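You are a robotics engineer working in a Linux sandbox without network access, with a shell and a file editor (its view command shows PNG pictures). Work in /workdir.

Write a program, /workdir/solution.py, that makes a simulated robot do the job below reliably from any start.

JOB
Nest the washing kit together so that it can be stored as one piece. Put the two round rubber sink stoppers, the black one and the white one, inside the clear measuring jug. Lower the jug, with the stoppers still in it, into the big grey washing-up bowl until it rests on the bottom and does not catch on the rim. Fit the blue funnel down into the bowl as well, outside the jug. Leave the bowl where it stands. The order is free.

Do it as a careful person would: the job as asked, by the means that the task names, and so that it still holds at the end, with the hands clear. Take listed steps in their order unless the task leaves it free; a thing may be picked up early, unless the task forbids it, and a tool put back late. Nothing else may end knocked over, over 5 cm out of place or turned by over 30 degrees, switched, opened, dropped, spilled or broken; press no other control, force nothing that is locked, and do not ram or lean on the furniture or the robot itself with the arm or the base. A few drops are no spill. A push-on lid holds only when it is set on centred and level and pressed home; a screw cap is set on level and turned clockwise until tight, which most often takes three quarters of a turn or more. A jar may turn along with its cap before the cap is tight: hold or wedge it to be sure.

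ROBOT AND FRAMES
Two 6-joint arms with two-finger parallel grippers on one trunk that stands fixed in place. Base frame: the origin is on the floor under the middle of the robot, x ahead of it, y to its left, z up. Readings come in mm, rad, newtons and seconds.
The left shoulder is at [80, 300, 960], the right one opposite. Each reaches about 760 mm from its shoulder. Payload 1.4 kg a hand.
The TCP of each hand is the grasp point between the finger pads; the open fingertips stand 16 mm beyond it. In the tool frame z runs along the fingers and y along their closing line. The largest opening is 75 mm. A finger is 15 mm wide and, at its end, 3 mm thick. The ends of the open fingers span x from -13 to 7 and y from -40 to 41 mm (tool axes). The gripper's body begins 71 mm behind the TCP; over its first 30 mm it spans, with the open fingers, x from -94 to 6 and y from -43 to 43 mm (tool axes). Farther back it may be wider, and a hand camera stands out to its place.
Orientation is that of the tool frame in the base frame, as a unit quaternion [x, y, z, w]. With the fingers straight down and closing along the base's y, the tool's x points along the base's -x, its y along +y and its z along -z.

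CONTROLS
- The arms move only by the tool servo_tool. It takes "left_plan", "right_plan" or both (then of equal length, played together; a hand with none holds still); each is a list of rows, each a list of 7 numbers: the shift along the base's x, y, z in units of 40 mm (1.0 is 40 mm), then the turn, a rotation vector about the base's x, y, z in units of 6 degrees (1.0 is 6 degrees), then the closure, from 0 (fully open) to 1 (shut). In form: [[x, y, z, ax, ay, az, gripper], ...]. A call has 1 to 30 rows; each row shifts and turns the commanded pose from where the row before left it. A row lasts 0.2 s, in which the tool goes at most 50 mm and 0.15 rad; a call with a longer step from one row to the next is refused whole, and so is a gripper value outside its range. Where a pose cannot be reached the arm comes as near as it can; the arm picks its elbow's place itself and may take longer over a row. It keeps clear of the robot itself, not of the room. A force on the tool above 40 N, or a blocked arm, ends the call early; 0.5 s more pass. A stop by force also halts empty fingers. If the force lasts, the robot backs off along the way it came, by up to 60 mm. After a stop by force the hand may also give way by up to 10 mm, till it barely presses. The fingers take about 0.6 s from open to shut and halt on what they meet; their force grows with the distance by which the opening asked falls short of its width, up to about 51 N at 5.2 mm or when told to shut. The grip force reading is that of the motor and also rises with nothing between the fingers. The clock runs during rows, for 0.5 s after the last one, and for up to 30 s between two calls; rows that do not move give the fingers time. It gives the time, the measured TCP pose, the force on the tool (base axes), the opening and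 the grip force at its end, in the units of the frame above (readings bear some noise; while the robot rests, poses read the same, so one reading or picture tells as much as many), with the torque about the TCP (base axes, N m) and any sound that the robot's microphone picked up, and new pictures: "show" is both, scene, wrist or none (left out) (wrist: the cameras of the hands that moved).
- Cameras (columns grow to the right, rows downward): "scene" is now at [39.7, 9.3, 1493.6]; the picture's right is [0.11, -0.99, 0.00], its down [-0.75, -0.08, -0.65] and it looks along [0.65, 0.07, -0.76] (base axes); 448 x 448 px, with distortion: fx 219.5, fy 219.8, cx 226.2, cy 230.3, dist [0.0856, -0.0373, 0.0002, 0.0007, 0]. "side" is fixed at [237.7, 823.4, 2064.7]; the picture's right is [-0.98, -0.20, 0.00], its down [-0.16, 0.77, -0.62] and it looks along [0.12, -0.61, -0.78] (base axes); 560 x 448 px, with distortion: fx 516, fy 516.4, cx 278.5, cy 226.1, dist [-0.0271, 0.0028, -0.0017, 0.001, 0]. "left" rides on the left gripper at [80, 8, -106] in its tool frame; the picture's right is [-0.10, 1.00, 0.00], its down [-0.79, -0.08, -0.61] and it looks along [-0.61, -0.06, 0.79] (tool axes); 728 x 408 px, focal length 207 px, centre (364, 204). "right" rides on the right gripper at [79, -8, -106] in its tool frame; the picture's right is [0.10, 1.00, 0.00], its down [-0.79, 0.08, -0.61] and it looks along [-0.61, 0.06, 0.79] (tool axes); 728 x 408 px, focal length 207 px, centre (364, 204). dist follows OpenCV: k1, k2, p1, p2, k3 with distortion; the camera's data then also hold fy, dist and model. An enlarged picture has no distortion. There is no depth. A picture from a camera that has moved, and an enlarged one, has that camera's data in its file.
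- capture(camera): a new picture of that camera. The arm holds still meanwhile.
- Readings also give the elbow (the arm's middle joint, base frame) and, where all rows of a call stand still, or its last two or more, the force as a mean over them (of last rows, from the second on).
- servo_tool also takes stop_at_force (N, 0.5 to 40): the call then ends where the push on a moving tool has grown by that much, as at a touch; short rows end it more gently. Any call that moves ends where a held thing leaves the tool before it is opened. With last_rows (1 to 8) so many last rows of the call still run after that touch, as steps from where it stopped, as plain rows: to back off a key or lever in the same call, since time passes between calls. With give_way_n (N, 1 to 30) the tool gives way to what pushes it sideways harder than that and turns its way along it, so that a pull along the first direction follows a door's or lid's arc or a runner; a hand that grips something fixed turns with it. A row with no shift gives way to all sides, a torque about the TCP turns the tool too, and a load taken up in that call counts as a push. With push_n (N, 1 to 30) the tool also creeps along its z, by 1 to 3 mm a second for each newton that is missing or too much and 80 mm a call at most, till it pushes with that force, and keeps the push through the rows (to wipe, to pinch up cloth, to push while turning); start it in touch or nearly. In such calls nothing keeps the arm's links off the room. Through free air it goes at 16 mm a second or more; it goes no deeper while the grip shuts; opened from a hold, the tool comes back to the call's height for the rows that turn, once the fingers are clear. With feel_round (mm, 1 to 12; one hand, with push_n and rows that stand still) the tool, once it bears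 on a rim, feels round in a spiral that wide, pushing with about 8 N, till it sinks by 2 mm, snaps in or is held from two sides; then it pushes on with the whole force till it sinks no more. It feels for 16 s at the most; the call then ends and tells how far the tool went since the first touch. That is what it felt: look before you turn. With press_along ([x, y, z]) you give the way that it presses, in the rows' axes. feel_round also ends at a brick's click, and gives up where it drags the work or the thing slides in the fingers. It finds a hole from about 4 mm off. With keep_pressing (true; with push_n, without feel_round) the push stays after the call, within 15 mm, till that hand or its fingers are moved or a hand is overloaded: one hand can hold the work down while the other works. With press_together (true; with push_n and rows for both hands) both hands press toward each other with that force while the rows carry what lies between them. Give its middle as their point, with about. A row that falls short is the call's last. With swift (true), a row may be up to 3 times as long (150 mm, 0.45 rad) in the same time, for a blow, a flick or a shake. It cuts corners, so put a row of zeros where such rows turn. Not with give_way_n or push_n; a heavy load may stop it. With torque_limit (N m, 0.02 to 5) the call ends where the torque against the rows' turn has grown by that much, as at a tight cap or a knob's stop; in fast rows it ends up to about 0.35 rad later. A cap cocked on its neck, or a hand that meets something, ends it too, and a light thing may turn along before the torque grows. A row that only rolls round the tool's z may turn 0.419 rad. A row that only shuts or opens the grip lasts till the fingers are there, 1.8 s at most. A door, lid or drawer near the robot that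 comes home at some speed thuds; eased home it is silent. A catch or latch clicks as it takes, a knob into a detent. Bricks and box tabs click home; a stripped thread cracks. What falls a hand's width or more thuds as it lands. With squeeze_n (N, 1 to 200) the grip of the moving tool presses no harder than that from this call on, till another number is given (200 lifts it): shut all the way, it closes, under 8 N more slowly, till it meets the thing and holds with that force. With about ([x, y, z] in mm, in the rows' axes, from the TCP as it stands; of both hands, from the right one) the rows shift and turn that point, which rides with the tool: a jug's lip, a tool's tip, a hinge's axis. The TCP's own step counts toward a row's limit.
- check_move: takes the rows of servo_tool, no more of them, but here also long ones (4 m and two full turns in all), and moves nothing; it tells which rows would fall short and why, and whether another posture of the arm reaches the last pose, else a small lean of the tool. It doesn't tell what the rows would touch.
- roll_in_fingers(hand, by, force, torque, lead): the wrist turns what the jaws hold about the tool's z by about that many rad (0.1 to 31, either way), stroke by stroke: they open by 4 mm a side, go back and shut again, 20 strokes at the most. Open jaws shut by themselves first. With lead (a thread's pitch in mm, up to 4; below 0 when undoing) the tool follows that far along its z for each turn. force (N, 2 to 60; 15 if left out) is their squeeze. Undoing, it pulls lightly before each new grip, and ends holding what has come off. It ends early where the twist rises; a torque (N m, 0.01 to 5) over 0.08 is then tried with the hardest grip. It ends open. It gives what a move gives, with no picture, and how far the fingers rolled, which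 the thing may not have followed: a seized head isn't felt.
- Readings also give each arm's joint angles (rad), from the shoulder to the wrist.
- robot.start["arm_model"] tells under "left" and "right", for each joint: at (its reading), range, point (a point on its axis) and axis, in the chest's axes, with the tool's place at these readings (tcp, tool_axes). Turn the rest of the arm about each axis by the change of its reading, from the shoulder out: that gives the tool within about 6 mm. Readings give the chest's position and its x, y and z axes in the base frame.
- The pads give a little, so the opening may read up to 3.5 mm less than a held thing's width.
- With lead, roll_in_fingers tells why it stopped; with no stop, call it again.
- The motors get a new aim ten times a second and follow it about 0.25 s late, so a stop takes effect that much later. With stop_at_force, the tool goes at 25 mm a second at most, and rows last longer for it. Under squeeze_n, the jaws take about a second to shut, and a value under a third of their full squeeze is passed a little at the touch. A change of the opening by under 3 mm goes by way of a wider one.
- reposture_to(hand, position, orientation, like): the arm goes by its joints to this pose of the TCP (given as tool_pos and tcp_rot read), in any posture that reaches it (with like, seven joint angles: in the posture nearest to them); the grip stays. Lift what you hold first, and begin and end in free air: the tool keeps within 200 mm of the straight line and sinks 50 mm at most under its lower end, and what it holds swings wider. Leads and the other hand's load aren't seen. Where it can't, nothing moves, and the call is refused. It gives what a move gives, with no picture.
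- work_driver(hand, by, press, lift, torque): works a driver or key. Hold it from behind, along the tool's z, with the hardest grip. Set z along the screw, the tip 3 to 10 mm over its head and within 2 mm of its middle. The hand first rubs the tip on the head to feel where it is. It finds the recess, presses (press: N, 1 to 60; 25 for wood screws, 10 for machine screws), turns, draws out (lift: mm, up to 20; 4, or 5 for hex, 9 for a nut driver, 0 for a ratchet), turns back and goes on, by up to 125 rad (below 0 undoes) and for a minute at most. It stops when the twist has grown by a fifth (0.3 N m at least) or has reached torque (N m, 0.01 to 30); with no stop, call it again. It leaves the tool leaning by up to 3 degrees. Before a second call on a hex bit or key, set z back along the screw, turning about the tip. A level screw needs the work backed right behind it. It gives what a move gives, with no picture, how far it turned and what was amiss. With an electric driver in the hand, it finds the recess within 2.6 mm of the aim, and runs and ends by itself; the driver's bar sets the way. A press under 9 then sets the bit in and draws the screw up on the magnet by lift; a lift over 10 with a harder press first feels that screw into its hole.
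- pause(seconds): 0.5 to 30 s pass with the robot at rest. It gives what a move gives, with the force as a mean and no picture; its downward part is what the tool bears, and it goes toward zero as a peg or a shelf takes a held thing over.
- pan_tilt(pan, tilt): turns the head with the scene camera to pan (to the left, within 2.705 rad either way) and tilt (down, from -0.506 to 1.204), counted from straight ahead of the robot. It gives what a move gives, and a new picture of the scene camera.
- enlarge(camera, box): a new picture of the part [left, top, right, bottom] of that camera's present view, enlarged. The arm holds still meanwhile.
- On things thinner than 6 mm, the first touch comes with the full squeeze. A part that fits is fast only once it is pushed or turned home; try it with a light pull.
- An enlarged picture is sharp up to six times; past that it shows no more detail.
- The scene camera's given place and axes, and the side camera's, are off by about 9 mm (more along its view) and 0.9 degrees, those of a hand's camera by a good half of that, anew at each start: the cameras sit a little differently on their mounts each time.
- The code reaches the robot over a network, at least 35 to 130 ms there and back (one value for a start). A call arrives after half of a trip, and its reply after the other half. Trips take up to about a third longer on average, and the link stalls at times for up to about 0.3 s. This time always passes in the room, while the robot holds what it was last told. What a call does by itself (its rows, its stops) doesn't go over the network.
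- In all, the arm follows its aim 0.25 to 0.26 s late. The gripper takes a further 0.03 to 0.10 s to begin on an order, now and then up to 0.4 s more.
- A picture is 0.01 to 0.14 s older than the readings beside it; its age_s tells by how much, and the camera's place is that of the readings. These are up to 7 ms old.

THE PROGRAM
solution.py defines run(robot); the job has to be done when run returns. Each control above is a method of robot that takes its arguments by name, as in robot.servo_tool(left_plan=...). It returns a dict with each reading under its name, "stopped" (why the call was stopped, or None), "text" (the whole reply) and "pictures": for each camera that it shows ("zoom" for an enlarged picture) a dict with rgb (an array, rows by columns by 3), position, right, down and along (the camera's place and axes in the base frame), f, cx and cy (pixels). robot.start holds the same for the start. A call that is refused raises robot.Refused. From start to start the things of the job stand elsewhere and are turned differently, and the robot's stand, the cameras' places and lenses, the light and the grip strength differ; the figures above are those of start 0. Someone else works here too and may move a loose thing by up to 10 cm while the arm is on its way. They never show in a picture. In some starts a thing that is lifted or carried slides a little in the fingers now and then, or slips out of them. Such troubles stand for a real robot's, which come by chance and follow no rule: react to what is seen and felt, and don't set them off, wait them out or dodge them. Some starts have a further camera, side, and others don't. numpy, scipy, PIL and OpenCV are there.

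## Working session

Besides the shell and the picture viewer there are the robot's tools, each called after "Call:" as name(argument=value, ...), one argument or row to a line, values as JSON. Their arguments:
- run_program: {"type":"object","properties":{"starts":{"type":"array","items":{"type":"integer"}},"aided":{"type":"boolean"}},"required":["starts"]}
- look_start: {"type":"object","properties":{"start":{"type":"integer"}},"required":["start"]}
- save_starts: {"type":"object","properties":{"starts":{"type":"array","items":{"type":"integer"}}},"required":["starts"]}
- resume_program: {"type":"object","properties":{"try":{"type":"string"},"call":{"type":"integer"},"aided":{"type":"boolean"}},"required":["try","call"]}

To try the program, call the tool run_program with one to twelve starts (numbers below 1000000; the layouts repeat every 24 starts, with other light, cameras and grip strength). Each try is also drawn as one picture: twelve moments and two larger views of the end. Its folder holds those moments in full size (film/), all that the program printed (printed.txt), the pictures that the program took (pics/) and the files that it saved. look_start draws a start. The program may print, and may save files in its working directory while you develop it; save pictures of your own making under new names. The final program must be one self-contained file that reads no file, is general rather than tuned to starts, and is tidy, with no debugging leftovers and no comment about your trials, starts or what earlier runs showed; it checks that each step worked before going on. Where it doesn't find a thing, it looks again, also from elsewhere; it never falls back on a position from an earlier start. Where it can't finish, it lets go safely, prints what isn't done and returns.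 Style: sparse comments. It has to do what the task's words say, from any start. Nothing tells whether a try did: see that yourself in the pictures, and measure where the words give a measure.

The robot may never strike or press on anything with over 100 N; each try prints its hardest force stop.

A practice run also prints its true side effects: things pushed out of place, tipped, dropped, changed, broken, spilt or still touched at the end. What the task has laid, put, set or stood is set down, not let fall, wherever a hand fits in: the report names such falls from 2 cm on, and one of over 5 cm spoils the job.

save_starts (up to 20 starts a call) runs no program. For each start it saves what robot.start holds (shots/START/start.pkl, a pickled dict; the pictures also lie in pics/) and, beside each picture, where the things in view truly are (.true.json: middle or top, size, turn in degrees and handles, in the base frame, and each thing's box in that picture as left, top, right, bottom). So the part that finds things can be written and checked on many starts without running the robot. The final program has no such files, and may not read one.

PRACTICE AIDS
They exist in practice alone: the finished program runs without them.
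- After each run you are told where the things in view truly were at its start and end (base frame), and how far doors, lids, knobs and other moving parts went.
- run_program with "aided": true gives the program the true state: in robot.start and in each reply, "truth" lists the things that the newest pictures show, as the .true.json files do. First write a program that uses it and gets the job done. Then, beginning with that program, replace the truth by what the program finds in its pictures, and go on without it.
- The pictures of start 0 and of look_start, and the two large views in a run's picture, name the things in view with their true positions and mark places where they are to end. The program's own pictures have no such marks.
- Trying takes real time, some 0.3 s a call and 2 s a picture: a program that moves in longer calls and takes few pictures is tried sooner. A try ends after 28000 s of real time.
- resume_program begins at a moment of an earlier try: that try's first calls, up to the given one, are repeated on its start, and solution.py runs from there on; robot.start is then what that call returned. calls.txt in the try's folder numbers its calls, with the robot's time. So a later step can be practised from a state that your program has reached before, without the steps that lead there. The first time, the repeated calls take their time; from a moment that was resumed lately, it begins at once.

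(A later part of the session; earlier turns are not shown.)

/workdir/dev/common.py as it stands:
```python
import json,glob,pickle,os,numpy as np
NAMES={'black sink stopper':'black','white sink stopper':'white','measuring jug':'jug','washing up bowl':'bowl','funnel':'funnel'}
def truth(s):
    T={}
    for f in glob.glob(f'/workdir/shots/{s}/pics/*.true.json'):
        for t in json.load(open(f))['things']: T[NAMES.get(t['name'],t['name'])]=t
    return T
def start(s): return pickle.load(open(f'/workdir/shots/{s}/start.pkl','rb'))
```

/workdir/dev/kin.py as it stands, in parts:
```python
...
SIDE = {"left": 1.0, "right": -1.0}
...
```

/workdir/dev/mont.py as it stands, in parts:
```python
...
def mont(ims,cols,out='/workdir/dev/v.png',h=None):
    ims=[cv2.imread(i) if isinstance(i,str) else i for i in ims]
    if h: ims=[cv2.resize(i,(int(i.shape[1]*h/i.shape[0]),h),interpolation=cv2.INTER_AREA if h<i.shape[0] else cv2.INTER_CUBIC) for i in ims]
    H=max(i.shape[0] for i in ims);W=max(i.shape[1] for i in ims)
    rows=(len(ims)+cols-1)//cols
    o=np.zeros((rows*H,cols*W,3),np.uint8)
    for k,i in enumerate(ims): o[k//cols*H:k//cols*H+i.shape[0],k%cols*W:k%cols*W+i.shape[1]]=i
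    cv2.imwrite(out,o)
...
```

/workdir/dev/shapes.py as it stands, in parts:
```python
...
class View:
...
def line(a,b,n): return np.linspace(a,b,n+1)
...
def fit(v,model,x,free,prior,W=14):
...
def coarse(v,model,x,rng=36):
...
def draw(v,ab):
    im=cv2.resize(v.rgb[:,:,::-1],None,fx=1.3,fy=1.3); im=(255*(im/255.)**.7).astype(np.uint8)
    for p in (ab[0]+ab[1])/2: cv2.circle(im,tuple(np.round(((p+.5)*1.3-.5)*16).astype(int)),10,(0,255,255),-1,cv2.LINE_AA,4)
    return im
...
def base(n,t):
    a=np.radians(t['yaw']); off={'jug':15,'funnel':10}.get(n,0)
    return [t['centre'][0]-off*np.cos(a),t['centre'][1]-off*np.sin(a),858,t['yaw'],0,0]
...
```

View /workdir/dev/v.png

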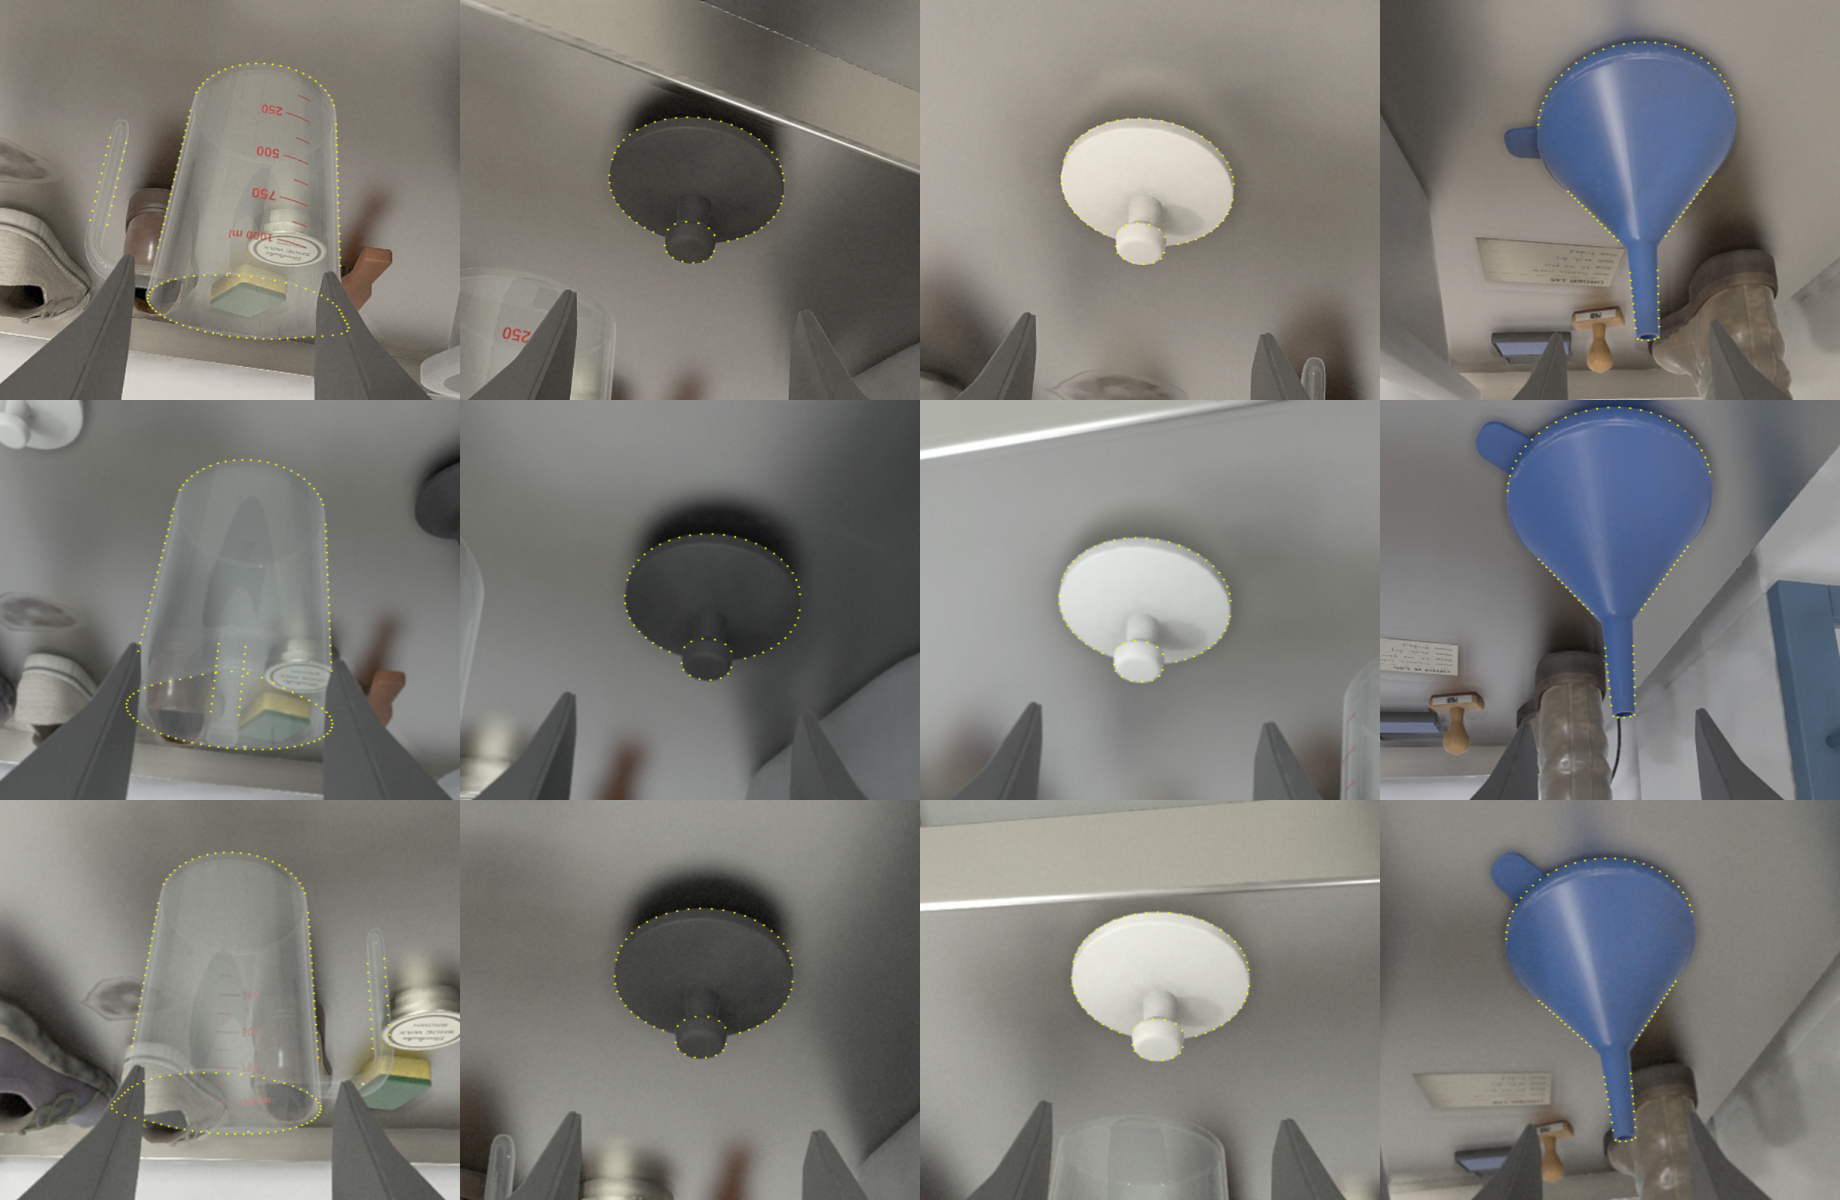

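View /workdir/dev/v2.png

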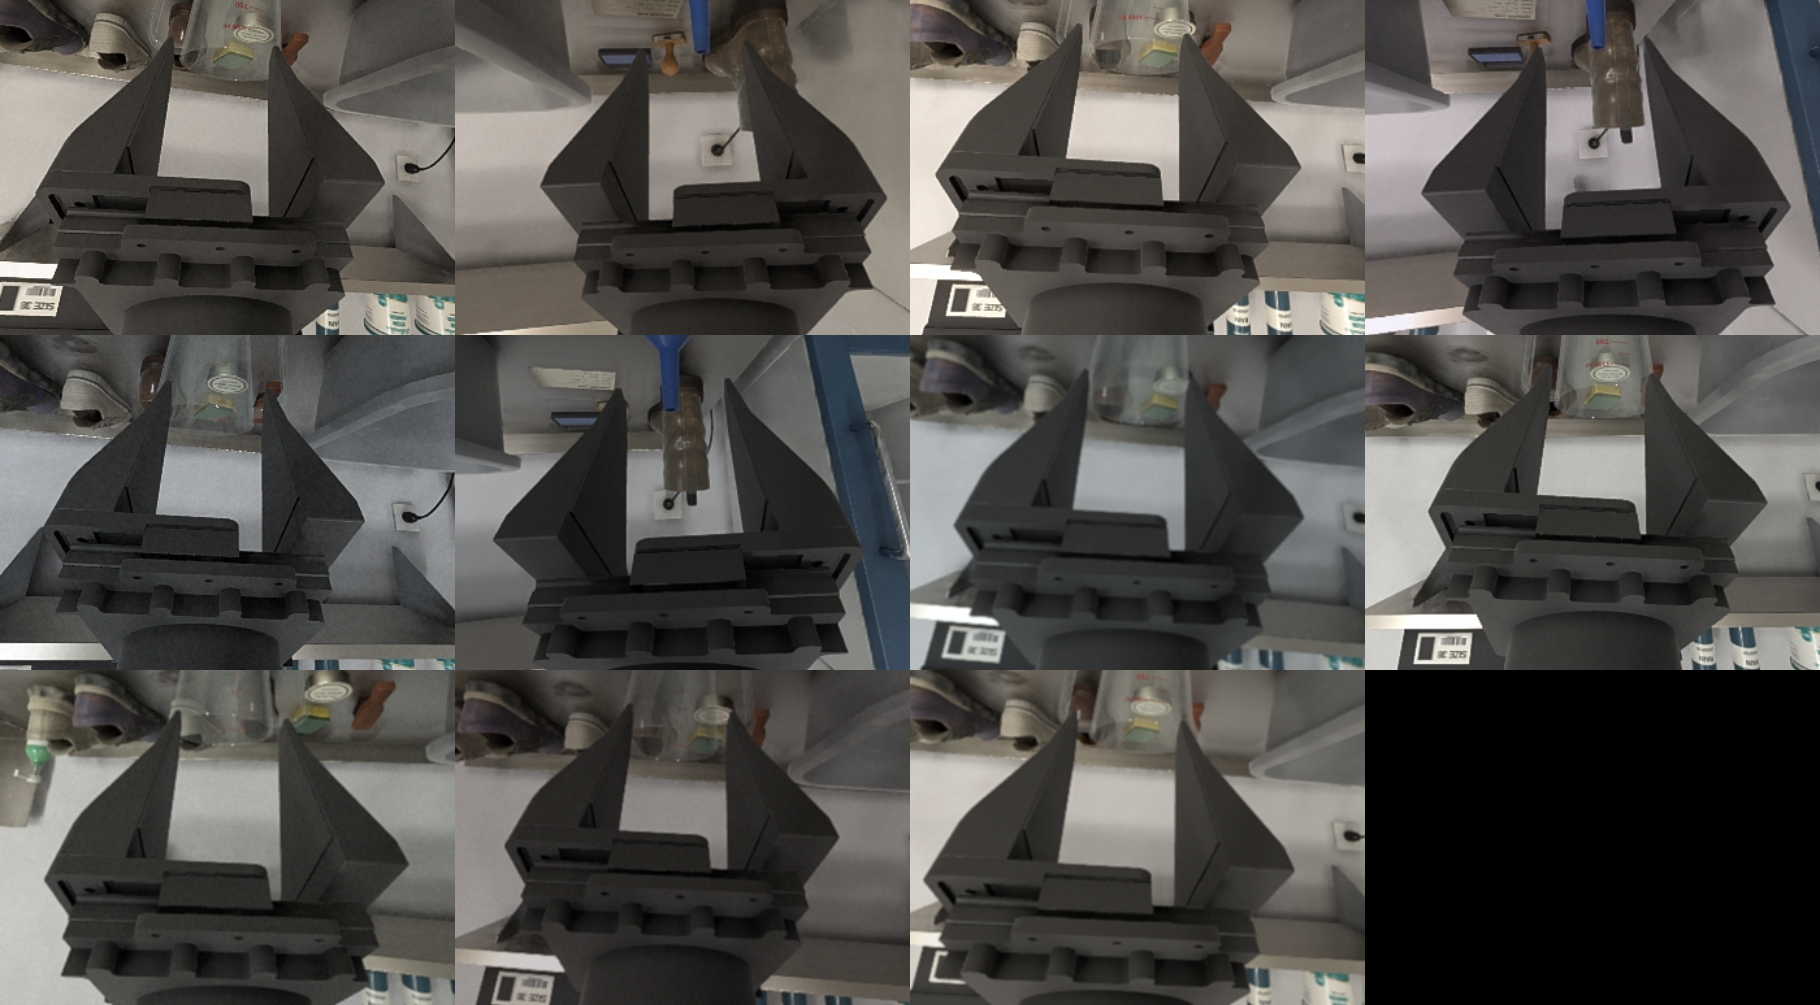

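Call:
save_starts(
  starts=[24,25,26,27,28,29,30,31,32,33,34,35,36,37,38,39,40,41,42,43],
)

```text
shots/24: start.pkl, pics/000_scene.true.json, pics/000_right.true.json, pics/000_left.true.json, pics/000_side.true.json
shots/25: start.pkl, pics/000_scene.true.json, pics/000_right.true.json, pics/000_left.true.json, pics/000_side.true.json
shots/26: start.pkl, pics/000_scene.true.json, pics/000_right.true.json, pics/000_left.true.json, pics/000_side.true.json
shots/27: start.pkl, pics/000_scene.true.json, pics/000_right.true.json, pics/000_left.true.json, pics/000_side.true.json
shots/28: start.pkl, pics/000_scene.true.json, pics/000_right.true.json, pics/000_left.true.json, pics/000_side.true.json
shots/29: start.pkl, pics/000_scene.true.json, pics/000_right.true.json, pics/000_left.true.json, pics/000_side.true.json
shots/30: start.pkl, pics/000_scene.true.json, pics/000_right.true.json, pics/000_left.true.json, pics/000_side.true.json
shots/31: start.pkl, pics/000_scene.true.json, pics/000_right.true.json, pics/000_left.true.json, pics/000_side.true.json
shots/32: start.pkl, pics/000_scene.true.json, pics/000_right.true.json, pics/000_left.true.json, pics/000_side.true.json
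shots/33: start.pkl, pics/000_scene.true.json, pics/000_right.true.json, pics/000_left.true.json, pics/000_side.true.json
shots/34: start.pkl, pics/000_scene.true.json, pics/000_right.true.json, pics/000_left.true.json, pics/000_side.true.json
shots/35: start.pkl, pics/000_scene.true.json, pics/000_right.true.json, pics/000_left.true.json, pics/000_side.true.json
shots/36: start.pkl, pics/000_scene.true.json, pics/000_right.true.json, pics/000_left.true.json, pics/000_side.true.json
shots/37: start.pkl, pics/000_scene.true.json, pics/000_right.true.json, pics/000_left.true.json, pics/000_side.true.json
shots/38: start.pkl, pics/000_scene.true.json, pics/000_right.true.json, pics/000_left.true.json, pics/000_side.true.json
shots/39: start.pkl, pics/000_scene.true.json, pics/000_right.true.json, pics/000_left.true.json, pics/000_side.true.json
shots/40: start.pkl, pics/000_scene.true.json, pics/000_right.true.json, pics/000_left.true.json, pics/000_side.true.json
shots/41: start.pkl, pics/000_scene.true.json, pics/000_right.true.json, pics/000_left.true.json, pics/000_side.true.json
shots/42: start.pkl, pics/000_scene.true.json, pics/000_right.true.json, pics/000_left.true.json, pics/000_side.true.json
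shots/43: start.pkl, pics/000_scene.true.json, pics/000_right.true.json, pics/000_left.true.json, pics/000_side.true.json
```

Call:
save_starts(
  starts=[48,49,50,51,52,53,54,55,56,57,58,59,60,61,62,63,64,65,66,67],
)

```text
shots/48: start.pkl, pics/000_scene.true.json, pics/000_right.true.json, pics/000_left.true.json, pics/000_side.true.json
shots/49: start.pkl, pics/000_scene.true.json, pics/000_right.true.json, pics/000_left.true.json, pics/000_side.true.json
shots/50: start.pkl, pics/000_scene.true.json, pics/000_right.true.json, pics/000_left.true.json, pics/000_side.true.json
shots/51: start.pkl, pics/000_scene.true.json, pics/000_right.true.json, pics/000_left.true.json, pics/000_side.true.json
shots/52: start.pkl, pics/000_scene.true.json, pics/000_right.true.json, pics/000_left.true.json, pics/000_side.true.json
shots/53: start.pkl, pics/000_scene.true.json, pics/000_right.true.json, pics/000_left.true.json, pics/000_side.true.json
shots/54: start.pkl, pics/000_scene.true.json, pics/000_right.true.json, pics/000_left.true.json, pics/000_side.true.json
shots/55: start.pkl, pics/000_scene.true.json, pics/000_right.true.json, pics/000_left.true.json, pics/000_side.true.json
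shots/56: start.pkl, pics/000_scene.true.json, pics/000_right.true.json, pics/000_left.true.json, pics/000_side.true.json
shots/57: start.pkl, pics/000_scene.true.json, pics/000_right.true.json, pics/000_left.true.json, pics/000_side.true.json
shots/58: start.pkl, pics/000_scene.true.json, pics/000_right.true.json, pics/000_left.true.json, pics/000_side.true.json
shots/59: start.pkl, pics/000_scene.true.json, pics/000_right.true.json, pics/000_left.true.json, pics/000_side.true.json
shots/60: start.pkl, pics/000_scene.true.json, pics/000_right.true.json, pics/000_left.true.json, pics/000_side.true.json
shots/61: start.pkl, pics/000_scene.true.json, pics/000_right.true.json, pics/000_left.true.json, pics/000_side.true.json
shots/62: start.pkl, pics/000_scene.true.json, pics/000_right.true.json, pics/000_left.true.json, pics/000_side.true.json
shots/63: start.pkl, pics/000_scene.true.json, pics/000_right.true.json, pics/000_left.true.json, pics/000_side.true.json
shots/64: start.pkl, pics/000_scene.true.json, pics/000_right.true.json, pics/000_left.true.json, pics/000_side.true.json
shots/65: start.pkl, pics/000_scene.true.json, pics/000_right.true.json, pics/000_left.true.json, pics/000_side.true.json
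shots/66: start.pkl, pics/000_scene.true.json, pics/000_right.true.json, pics/000_left.true.json, pics/000_side.true.json
shots/67: start.pkl, pics/000_scene.true.json, pics/000_right.true.json, pics/000_left.true.json, pics/000_side.true.json
```

```bash
cd /workdir/dev; python3 -c "
from common import *; from mont import *
for s in (0,24,48,5,29,53,12,36,60):
    T=truth(s);d=start(s); print(s,list(d['pictures']),[T[k]['centre'] for k in NAMES.values() if k in T],d['left_tool_pos'],d['right_tool_pos'])
print([s for s in os.listdir('../shots') if 'side' not in start(s)['pictures']])
ims=[]
for s in (5,8,29):
    for h in ('left','right'):
        im=start(s)['pictures'][h]['rgb'][150:408,170:560,::-1]; ims.append(cv2.resize((255*(im/255.)**.6).astype(np.uint8),None,fx=2,fy=2,interpolation=cv2.INTER_CUBIC))
mont(ims[:4],2)
mont([start(s)['pictures']['side']['rgb'][:,:,::-1] for s in (1,2,3,5,8,12)],3,'v2.png')
"
```

```text
0 ['scene', 'right', 'left', 'side'] [[434.0, -195.0, 876.0], [439.0, -343.0, 876.0], [550.0, -265.0, 930.0], [550.0, 50.0, 933.0], [473.0, 368.0, 920.0]] [399.5, 302.7, 885.1] [306.3, -300.0, 884.4]
24 ['scene', 'right', 'left', 'side'] [[434.0, -195.0, 876.0], [439.0, -343.0, 876.0], [550.0, -265.0, 930.0], [550.0, 50.0, 933.0], [473.0, 368.0, 920.0]] [399.1, 299.7, 884.7] [306.0, -300.6, 884.6]
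48 ['scene', 'right', 'left', 'side'] [[434.0, -195.0, 876.0], [439.0, -343.0, 876.0], [550.0, -265.0, 930.0], [550.0, 50.0, 933.0], [473.0, 368.0, 920.0]] [399.4, 302.8, 885.1] [306.2, -300.1, 884.5]
5 ['scene', 'right', 'left', 'side'] [[579.0, -215.0, 876.0], [560.0, -314.0, 876.0], [727.0, -262.0, 930.0], [700.0, 50.0, 933.0], [620.0, 408.0, 920.0]] [398.4, 298.6, 884.2] [398.7, -302.3, 884.7]
29 ['scene', 'right', 'left', 'side'] [[579.0, -215.0, 876.0], [560.0, -314.0, 876.0], [727.0, -262.0, 930.0], [700.0, 50.0, 933.0], [620.0, 408.0, 920.0]] [398.7, 299.0, 884.6] [399.0, -297.3, 884.7]
53 ['scene', 'right', 'left', 'side'] [[579.0, -215.0, 876.0], [560.0, -314.0, 876.0], [727.0, -262.0, 930.0], [700.0, 50.0, 933.0], [620.0, 408.0, 920.0]] [398.6, 302.5, 884.4] [399.0, -302.4, 884.8]
12 ['scene', 'right', 'left', 'side'] [[409.0, -111.0, 876.0], [477.0, -351.0, 876.0], [564.0, -124.0, 930.0], [550.0, 150.0, 933.0], [449.0, 448.0, 920.0]] [304.9, 299.9, 887.0] [399.0, -299.5, 885.9]
36 ['scene', 'right', 'left', 'side'] [[409.0, -111.0, 876.0], [477.0, -351.0, 876.0], [564.0, -124.0, 930.0], [550.0, 150.0, 933.0], [449.0, 448.0, 920.0]] [305.2, 302.4, 886.8] [399.0, -299.8, 885.4]
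60 ['scene', 'right', 'left', 'side'] [[409.0, -111.0, 876.0], [477.0, -351.0, 876.0], [564.0, -124.0, 930.0], [550.0, 150.0, 933.0], [449.0, 448.0, 920.0]] [306.7, 301.7, 886.6] [399.0, -299.5, 885.9]
[]
```

View /workdir/dev/v.png

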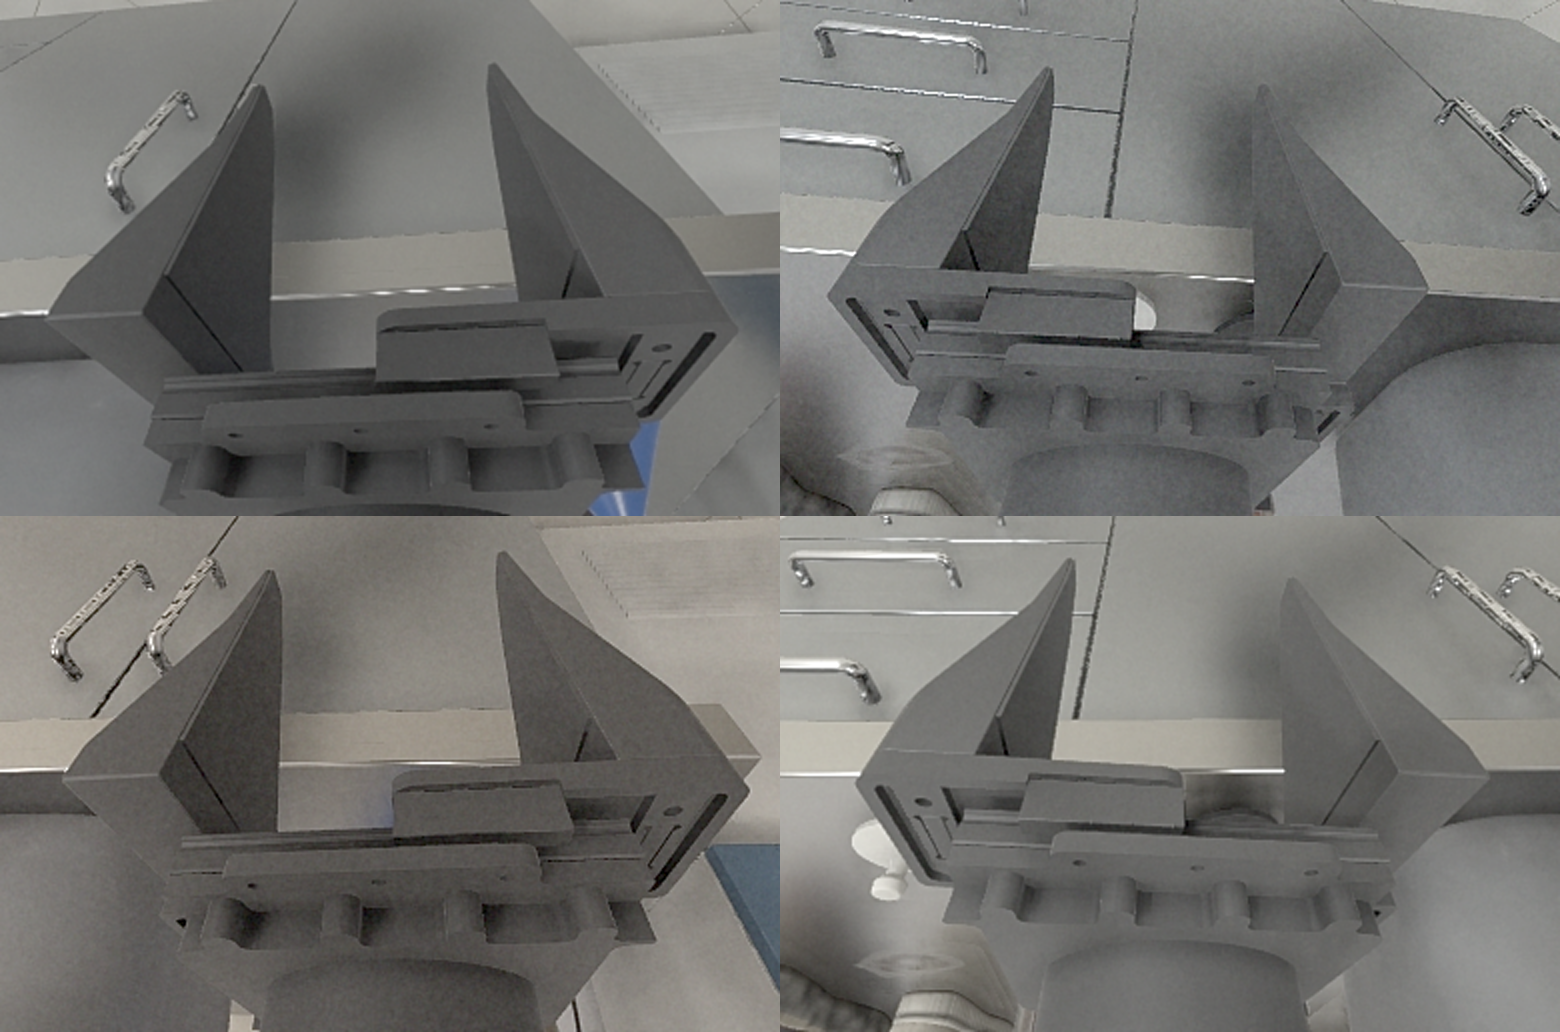

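View /workdir/dev/v2.png

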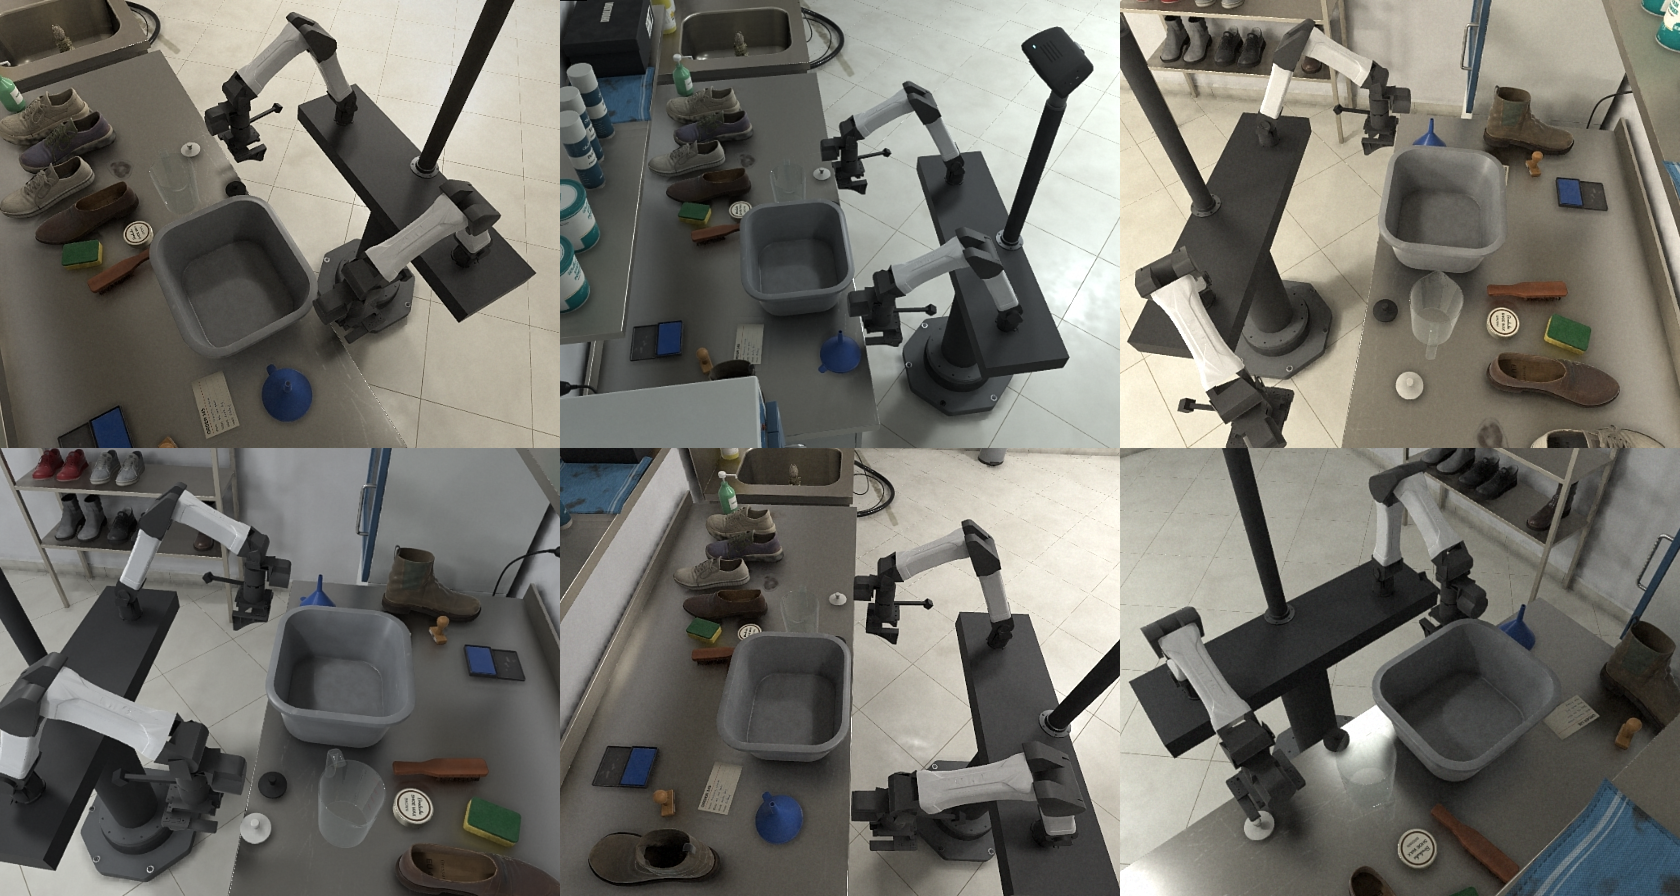

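```bash
cd /workdir/dev; cat > t3.py <<'E'
from shapes import *; from common import *
def toolview(p,r,h):
    v=View(p); R=Rot.from_quat(r[h+'_tcp_rot']).as_matrix(); v.C=(v.C-r[h+'_tool_pos'])@R; v.M=v.M@R; return v
d=start(8); v=toolview(d['pictures']['right'],d,'right')
def bp(u,ax,val):
    u=(np.array(u)-[780,516])/2+[170,150]; ray=np.append((u-v.c)/v.f,1)@v.M; return v.C+ray*(val-v.C[ax])/ray[ax]
if __name__=='__main__':
    for u in [(1072,559),(1030,613),(975,651),(918,693),(860,778),(1294,578),(1335,630),(1400,688),(1460,738),(1488,777)]: print(bp(u,0,7))
    for u,y in [((1074,580),-37.5),((1055,750),-37.5),((1281,600),37.5),((1284,810),37.5)]: print(bp(u,1,y))
ZS=[14,5,-3,-10,-18,-27,-35]
def fingers(c,s,w=37.45):
    out=[]
    for k in (-1,1):
        P=np.array([[7,k*(w+s[i]),z] for i,z in enumerate(ZS)])
        out+=[line(P[i],P[i+1],3) for i in range(len(P)-1)]
        out.append(line([-8,k*(w+s[7]),12],[-55,k*(w+s[8]),-32],12))
        out.append(line([7,k*(w+0.2),s[9]],[7,k*(w+2),s[9]],2))
    return out
if __name__=='__main__':
    S=np.array([2.5,4,6,9,14,20,25,0,0,16.])
    for rep in range(3):
        X=[];ims=[]
        for s in os.listdir('../shots'):
            d=start(s)
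            for h in SIDE:
                v=toolview(d['pictures'][h],d,h); best=None
                for dz in (-8,0,8):
                    x=coarse(v,fingers,[0,0,dz,0,0,0,*S],14)
                    x,q,ab=fit(v,fingers,x,[0,1,2,3,4,5],[6,6,6,.4,.4,.4],W=7)
                    if best is None or q>best[1]: best=x,q
                x,q,ab=fit(v,fingers,best[0],list(range(16)),[2,2,2,.3,.3,.3]+[1]*10,W=5)
                X.append([*x,q,SIDE[h],*v.C])
                if len(ims)<6: ims.append(draw(v,ab)[200:430,240:720])
        X=np.array(X); ok=X[:,16]>np.percentile(X[:,16],15); np.set_printoptions(precision=2)
        print('q',np.percentile(X[:,16],[0,15,50]),'mean',X[ok,:6].mean(0),'sd',X[ok,:6].std(0),'y*side',(X[ok,1]*X[ok,17]).mean()); S=np.median(X[ok,6:16],0); print(S)
        print(X[X[:,17]>0,18:].mean(0),X[X[:,17]>0,18:].std(0))
    mont(ims,3,h=330)
E
python3 t3.py
```

```text
[  7.  -33.1  19.7]
[  7.  -39.  -12.5]
[  7.  -48.  -29.6]
[  7.  -54.9 -44.3]
[  7.  -55.5 -64.9]
[ 7.  45.2 19.9]
[ 7.  50.8 -9. ]
[  7.   60.7 -31.8]
[  7.   68.2 -46.8]
[  7.   68.6 -56.8]
[-16.4 -37.5  42.9]
[-62.8 -37.5  -8.6]
[ 6.5 37.5  5.7]
[-31.6  37.5 -45.4]
q [0.64 0.78 0.81] mean [  0.57  -0.34 -12.86   0.06  -0.03   0.58] sd [4.7  3.12 4.92 0.22 0.22 0.19] y*side 0.608271843317206
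[ 3.39  5.2   7.16 10.24 13.9  17.97 23.67 -2.09  1.58 16.05]
[  79.47    7.83 -106.38] [1.06 1.02 0.21]
q [0.56 0.8  0.83] mean [  0.35  -0.28 -13.76   0.03  -0.04   0.52] sd [4.67 3.14 4.82 0.18 0.34 0.16] y*side 0.6085822293036551
[ 3.78  5.47  7.52 10.71 14.2  17.95 22.16 -2.53  1.71 15.88]
[  79.47    7.83 -106.38] [1.06 1.02 0.21]
q [0.58 0.8  0.82] mean [  0.23  -0.31 -13.59   0.01  -0.02   0.33] sd [4.72 3.13 4.62 0.17 0.35 0.16] y*side 0.6401617741248568
[ 3.92  5.54  7.63 10.84 14.25 17.97 21.65 -2.58  1.71 15.72]
[  79.47    7.83 -106.38] [1.06 1.02 0.21]
```

View /workdir/dev/v.png

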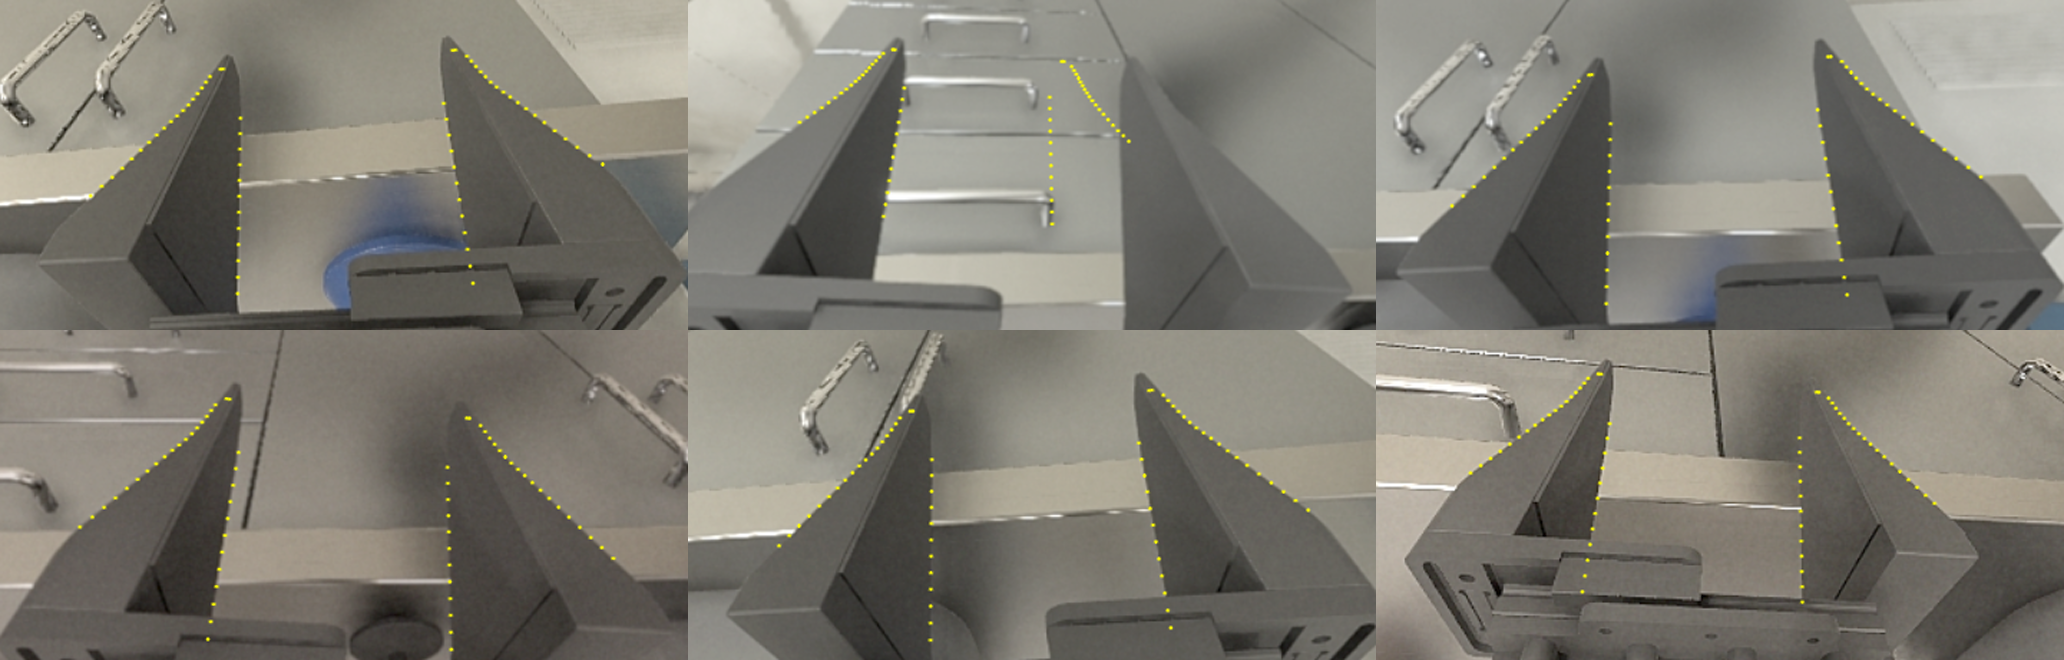

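```bash
cd /workdir/dev; sed -i 's/^ZS=.*/ZS=[15,4,-6,-13,-22,-32,-43]/; s/S=np.array(\[2.5,4,6,9,14,20,25,0,0,16.\])/S=np.array([2.4,4.3,6,8,12.5,17.5,23,0,0,18.])/; s/\[-8,k\*(w+s\[7\]),12\],\[-55,k\*(w+s\[8\]),-32\]/[-4,k*(w+s[7]),14],[-40,k*(w+s[8]),-20]/' t3.py; python3 t3.py | tail -9
```

```text
q [0.81 0.85 0.88] mean [-0.05 -0.51 -5.25  0.01 -0.02  0.46] sd [4.81 3.03 5.37 0.17 0.26 0.17] y*side 0.3652737529476856
[ 2.47  4.55  6.35  8.67 12.76 17.08 22.06 -1.4   1.12 17.95]
[  79.47    7.83 -106.38] [1.06 1.02 0.21]
q [0.82 0.85 0.88] mean [-0.08 -0.53 -5.19  0.01 -0.01  0.27] sd [4.78 3.04 5.19 0.18 0.26 0.18] y*side 0.4045487849409465
[ 2.54  4.62  6.39  8.75 12.8  16.98 21.78 -1.54  1.24 17.99]
[  79.47    7.83 -106.38] [1.06 1.02 0.21]
q [0.81 0.85 0.88] mean [-0.08 -0.49 -5.21  0.01 -0.02  0.18] sd [4.8  3.01 5.2  0.18 0.25 0.18] y*side 0.3621766289879476
[ 2.57  4.65  6.4   8.76 12.79 16.92 21.67 -1.54  1.27 18.02]
[  79.47    7.83 -106.38] [1.06 1.02 0.21]
```

View /workdir/dev/v.png

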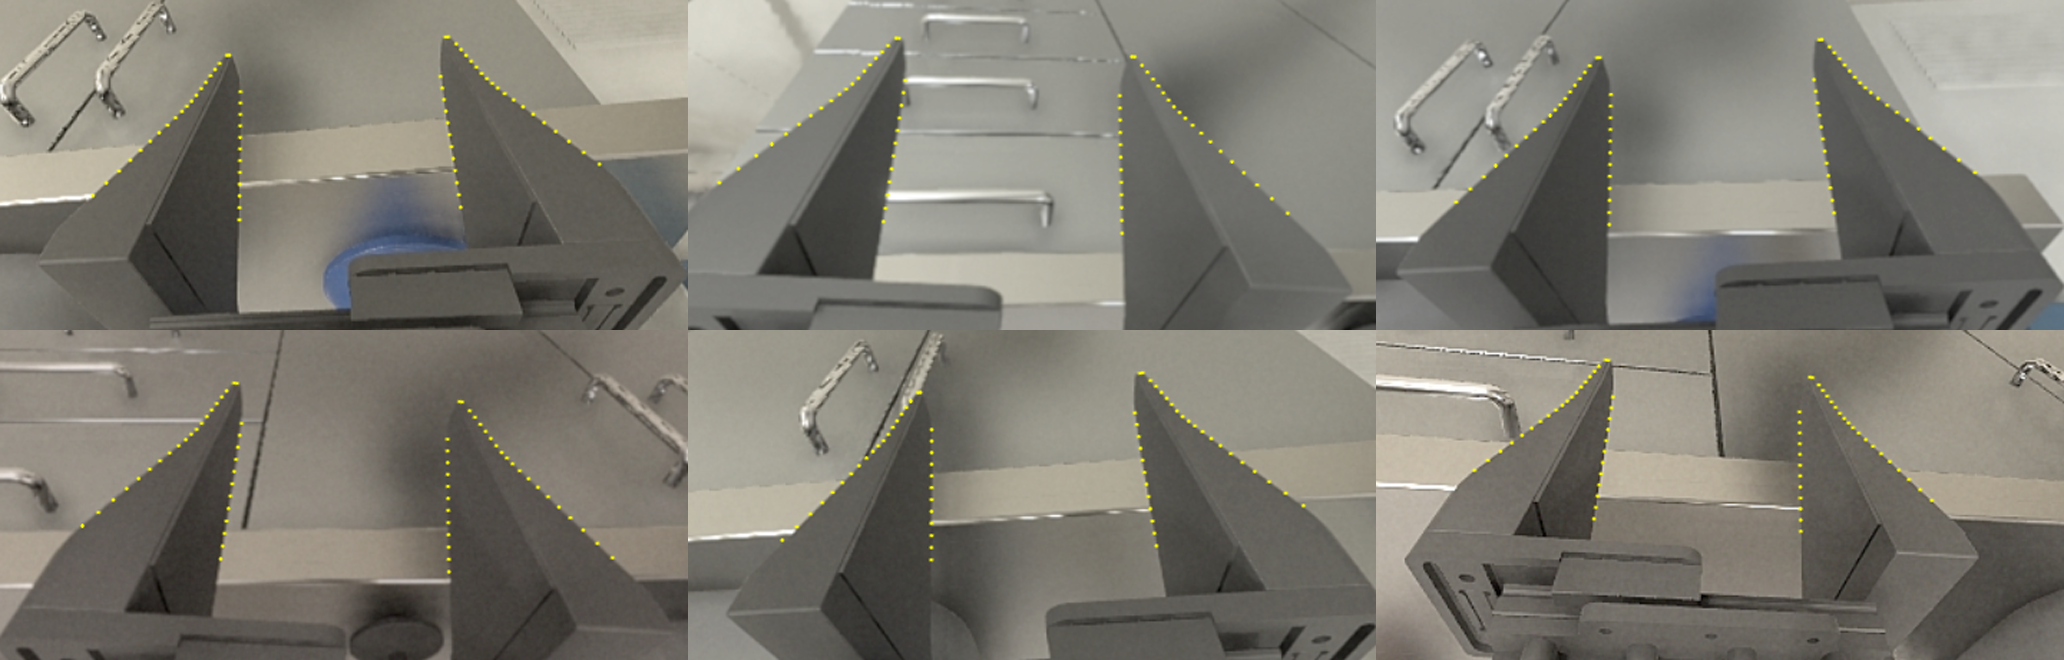

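```bash
cd /workdir/dev; cat > t4.py <<'E'
from t3 import *
FS=[2.57,4.65,6.4,8.76,12.8,16.9,21.7,-1.54,1.27,18.0]
def calib(p,r,h):
    v=toolview(p,r,h); w=r[h+'_gripper_width']/2; best=None
    m=lambda c,s:[P-[0,0,5.2] for P in fingers(c,s,w)]
    for dz in (-8,0,8):
        x=coarse(v,m,[0,0,dz,0,0,0,*FS],14)
        x,q,ab=fit(v,m,x,[0,1,2,3,4,5],[6,6,6,.4,.4,.4],W=7)
        if best is None or q>best[1]: best=x,q
    return best[0][:6]
S={'jug':[51,58.2,50.6,0,12,18,93.5,95.3,11],'black':[8.9,12.7,8.6,31.6,36.5],'white':[8.9,12.7,8.6,31.6,36.5],'funnel':[0,50.5,0,13.6,0,7.7,6.1]}
for s in (1,4,5,6,8,10,14,19):
    log=pickle.load(open(f'../runs/005_start{s}/log.pkl','rb')); d=start(s)
    for n in S:
        L=[l for l in log if l[0]!='scene' and l[1]==n]
        cam,tag,r,p,T=L[1]; model=INIT[n][0]
        c0=calib(d['pictures'][cam],d,cam); c=calib(L[0][3],r,cam)
        R=Rot.from_quat(r[cam+'_tcp_rot']).as_matrix(); tcp=np.array(r[cam+'_tool_pos'])
        v=View(p,n=='funnel'); v.C=v.C-R@c[:3]
        b=np.array(base(n,T[n])); x=coarse(v,model,[*b,*S[n]],45)
        x,q,ab=fit(v,model,x,[0,1,2,3,4,5],[20,20,20,3,3,3],W=16)
        x,q,ab=fit(v,model,x,[0,1,2,3,4,5],[20,20,20,3,3,3],W=8)
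        E=Rot.from_rotvec(np.radians([x[4],x[5],0])).as_matrix()
        print(s,'%6s %.2f'%(n,q),'cal',c[:3],(c-c0)[:3],'raw',x[:3]-b[:3],'tilt',x[4:6],'levelled',tcp+E.T@(x[:3]-tcp)-b[:3])
E
python3 t4.py
```

```text
1    jug 0.85 cal [-0.9 -1.1  0.2] [-0.   0.3 -1.3] raw [4.9 5.7 0.4] tilt [2.6 0.1] levelled [ 5.1 -3.5 -0.8]
1  black 0.88 cal [-0.6 -1.  -0.2] [ 0.3  0.4 -1.7] raw [ 0.3  3.8 -0.5] tilt [2.8 0.6] levelled [ 1.3 -1.1 -0.7]
1  white 0.91 cal [-0.4 -1.3 -0.1] [ 0.6  0.1 -1.6] raw [ 2.7  0.3 -0.6] tilt [ 2.2 -0.8] levelled [ 1.3 -3.9 -0.7]
1 funnel 0.89 cal [-2.7  6.  -0.8] [ 0.4 -0.2 -2. ] raw [10.6  2.5 11.1] tilt [ 1.2 -2.5] levelled [ 3.7 -0.6  7.5]
4    jug 0.80 cal [ 7.1 -2.8  3.3] [ 0.4  0.5 -0.4] raw [12.6 -3.3 -1.1] tilt [-0.7 -1. ] levelled [ 8.9 -0.9 -4.2]
4  black 0.89 cal [ 7.5 -2.7  2.6] [ 0.7  0.6 -1.1] raw [ 2.7  0.4 -0.2] tilt [-0.1 -0.6] levelled [ 1.7  0.7 -0.7]
4  white 0.91 cal [ 6.8 -4.   3.6] [ 0.  -0.7 -0.1] raw [ 0.5 -1.8  0.2] tilt [-0.9 -0.1] levelled [ 0.2 -0.2 -0.2]
4 funnel 0.87 cal [ 0.6  2.3 -3.6] [ 0.4 -0.1 -0.6] raw [5.6 0.1 4. ] tilt [ 0.6 -0.8] levelled [ 3.4 -1.6  2.8]
5    jug 0.72 cal [-9.5 -3.2  1.5] [-0.   0.2 -2.4] raw [29.8 -0.4  7.7] tilt [0.1 2. ] levelled [36.3 -0.7 14.8]
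5  black 0.53 cal [-8.2 -3.4  3.1] [ 1.3 -0.1 -0.8] raw [1.5 4.  5.7] tilt [ 1.6 -3.2] levelled [-4.1  1.3  2.7]
5  white 0.89 cal [-8.4 -3.6  3.3] [ 1.1 -0.2 -0.6] raw [ 5.5 -3.7 13.8] tilt [ 0.1 -4.6] levelled [-1.2 -3.8  8.4]
5 funnel 0.88 cal [ 0.3 -2.6 -7. ] [ 0.3 -0.6 -1.5] raw [17.4  6.5 25.2] tilt [ 1.6 -5.8] levelled [ 2.6  2.4 15.9]
6    jug 0.71 cal [ 1.5  0.4 -1.3] [ 0.8  0.3 -2. ] raw [11.   8.5 11.9] tilt [ 2.5 -1.7] levelled [5.3 0.  6.8]
6  black 0.81 cal [ 1.7  0.3 -0.9] [ 1.   0.1 -1.6] raw [2.2 9.1 6.3] tilt [ 3.4 -1.5] levelled [-0.3  3.4  3.7]
6  white 0.89 cal [0.9 0.1 0.4] [ 0.2 -0.  -0.3] raw [ 6.  -3.   6.7] tilt [ 1.4 -2.9] levelled [ 1.1 -5.5  4.7]
6 funnel 0.87 cal [  0.7   0.1 -10.3] [ 1.  -0.4 -0.2] raw [ 0.6 -3.7 -5.7] tilt [-0.4  1.3] levelled [ 4.3 -2.6 -3.7]
8    jug 0.79 cal [2.3 5.3 3.3] [ 0.5  0.3 -1.5] raw [18.4 -3.3  8.3] tilt [-4.3 -3.4] levelled [ 6.7 11.6 -1.4]
8  black 0.88 cal [2.7 5.3 3.4] [ 0.9  0.4 -1.4] raw [ 5.4 -1.2  5.3] tilt [-3.1 -2.7] levelled [1.  3.7 3.1]
8  white 0.91 cal [2.1 4.8 4.4] [ 0.4 -0.1 -0.4] raw [ 1.3 -7.3  6.9] tilt [-4.3 -1.4] levelled [-1.   0.   4.2]
8 funnel 0.71 cal [ 7.1 -1.5  0.3] [ 0.3 -0.1 -1. ] raw [ 2.   1.7 -1.3] tilt [2.1 0.8] levelled [ 4.4 -4.5 -0.4]
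10    jug 0.81 cal [-0.   1.9 -4.5] [-0.4  0.  -0.6] raw [ 1.5 10.3 -3.7] tilt [-0.8  0.9] levelled [ 4.8 13.  -1.1]
10  black 0.86 cal [ 0.6  2.  -4.7] [ 0.2  0.1 -0.8] raw [-0.3  2.1 -3.4] tilt [-0.3  0.5] levelled [ 0.6  2.8 -2.9]
10  white 0.91 cal [ 0.6  1.9 -4.4] [ 0.3 -0.  -0.5] raw [ 0.2  1.3 -2.3] tilt [-0.3  0.5] levelled [ 1.   1.9 -2. ]
10 funnel 0.85 cal [-0.9 -1.4 -1.6] [ 0.5 -0.3  0. ] raw [12.8 -5.7  9.8] tilt [-2.6 -2.9] levelled [4.9 1.3 5.9]
14    jug 0.81 cal [-0.6  0.5  3.4] [ 0.4 -0.2 -1.5] raw [17.5  6.5 18.3] tilt [ 0. -4.] levelled [4.3 6.4 5.7]
14  black 0.85 cal [-0.4  0.9  3.7] [ 0.6  0.1 -1.2] raw [8.5 4.3 7.7] tilt [ 1.2 -4.1] levelled [1.9 2.4 3.5]
14  white 0.91 cal [-0.8  0.5  4.9] [ 0.2 -0.3 -0. ] raw [ 7.2 -4.8  9.6] tilt [-0.8 -4.1] levelled [-0.  -3.4  5.7]
14 funnel 0.73 cal [ 4.1 -3.4 -1.3] [-0.1 -0.1 -2.2] raw [ 2.7  3.8 -2.9] tilt [1.6 0.7] levelled [ 4.6 -0.6 -2.1]
19    jug 0.81 cal [ 0.1 -2.6 -6.2] [ 0.2  0.8 -1.5] raw [5.6 5.1 2.8] tilt [ 0.9 -0.5] levelled [3.8 2.1 1. ]
19  black 0.84 cal [-0.5 -2.5 -5.3] [-0.4  0.9 -0.5] raw [1.8 1.6 0.8] tilt [ 1.  -0.4] levelled [ 1.1 -0.1  0.4]
19  white 0.90 cal [-0.1 -3.4 -5.2] [ 0.1 -0.  -0.4] raw [ 1.9 -0.4  1.2] tilt [ 0.5 -0.9] levelled [ 0.1 -1.2  0.5]
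19 funnel 0.88 cal [ 2.3 -3.5 -3.2] [-0.6  0.1 -0.5] raw [ 8.9 -4.2 13.2] tilt [-0.7 -1.9] levelled [ 3.9 -2.3  7.5]
```

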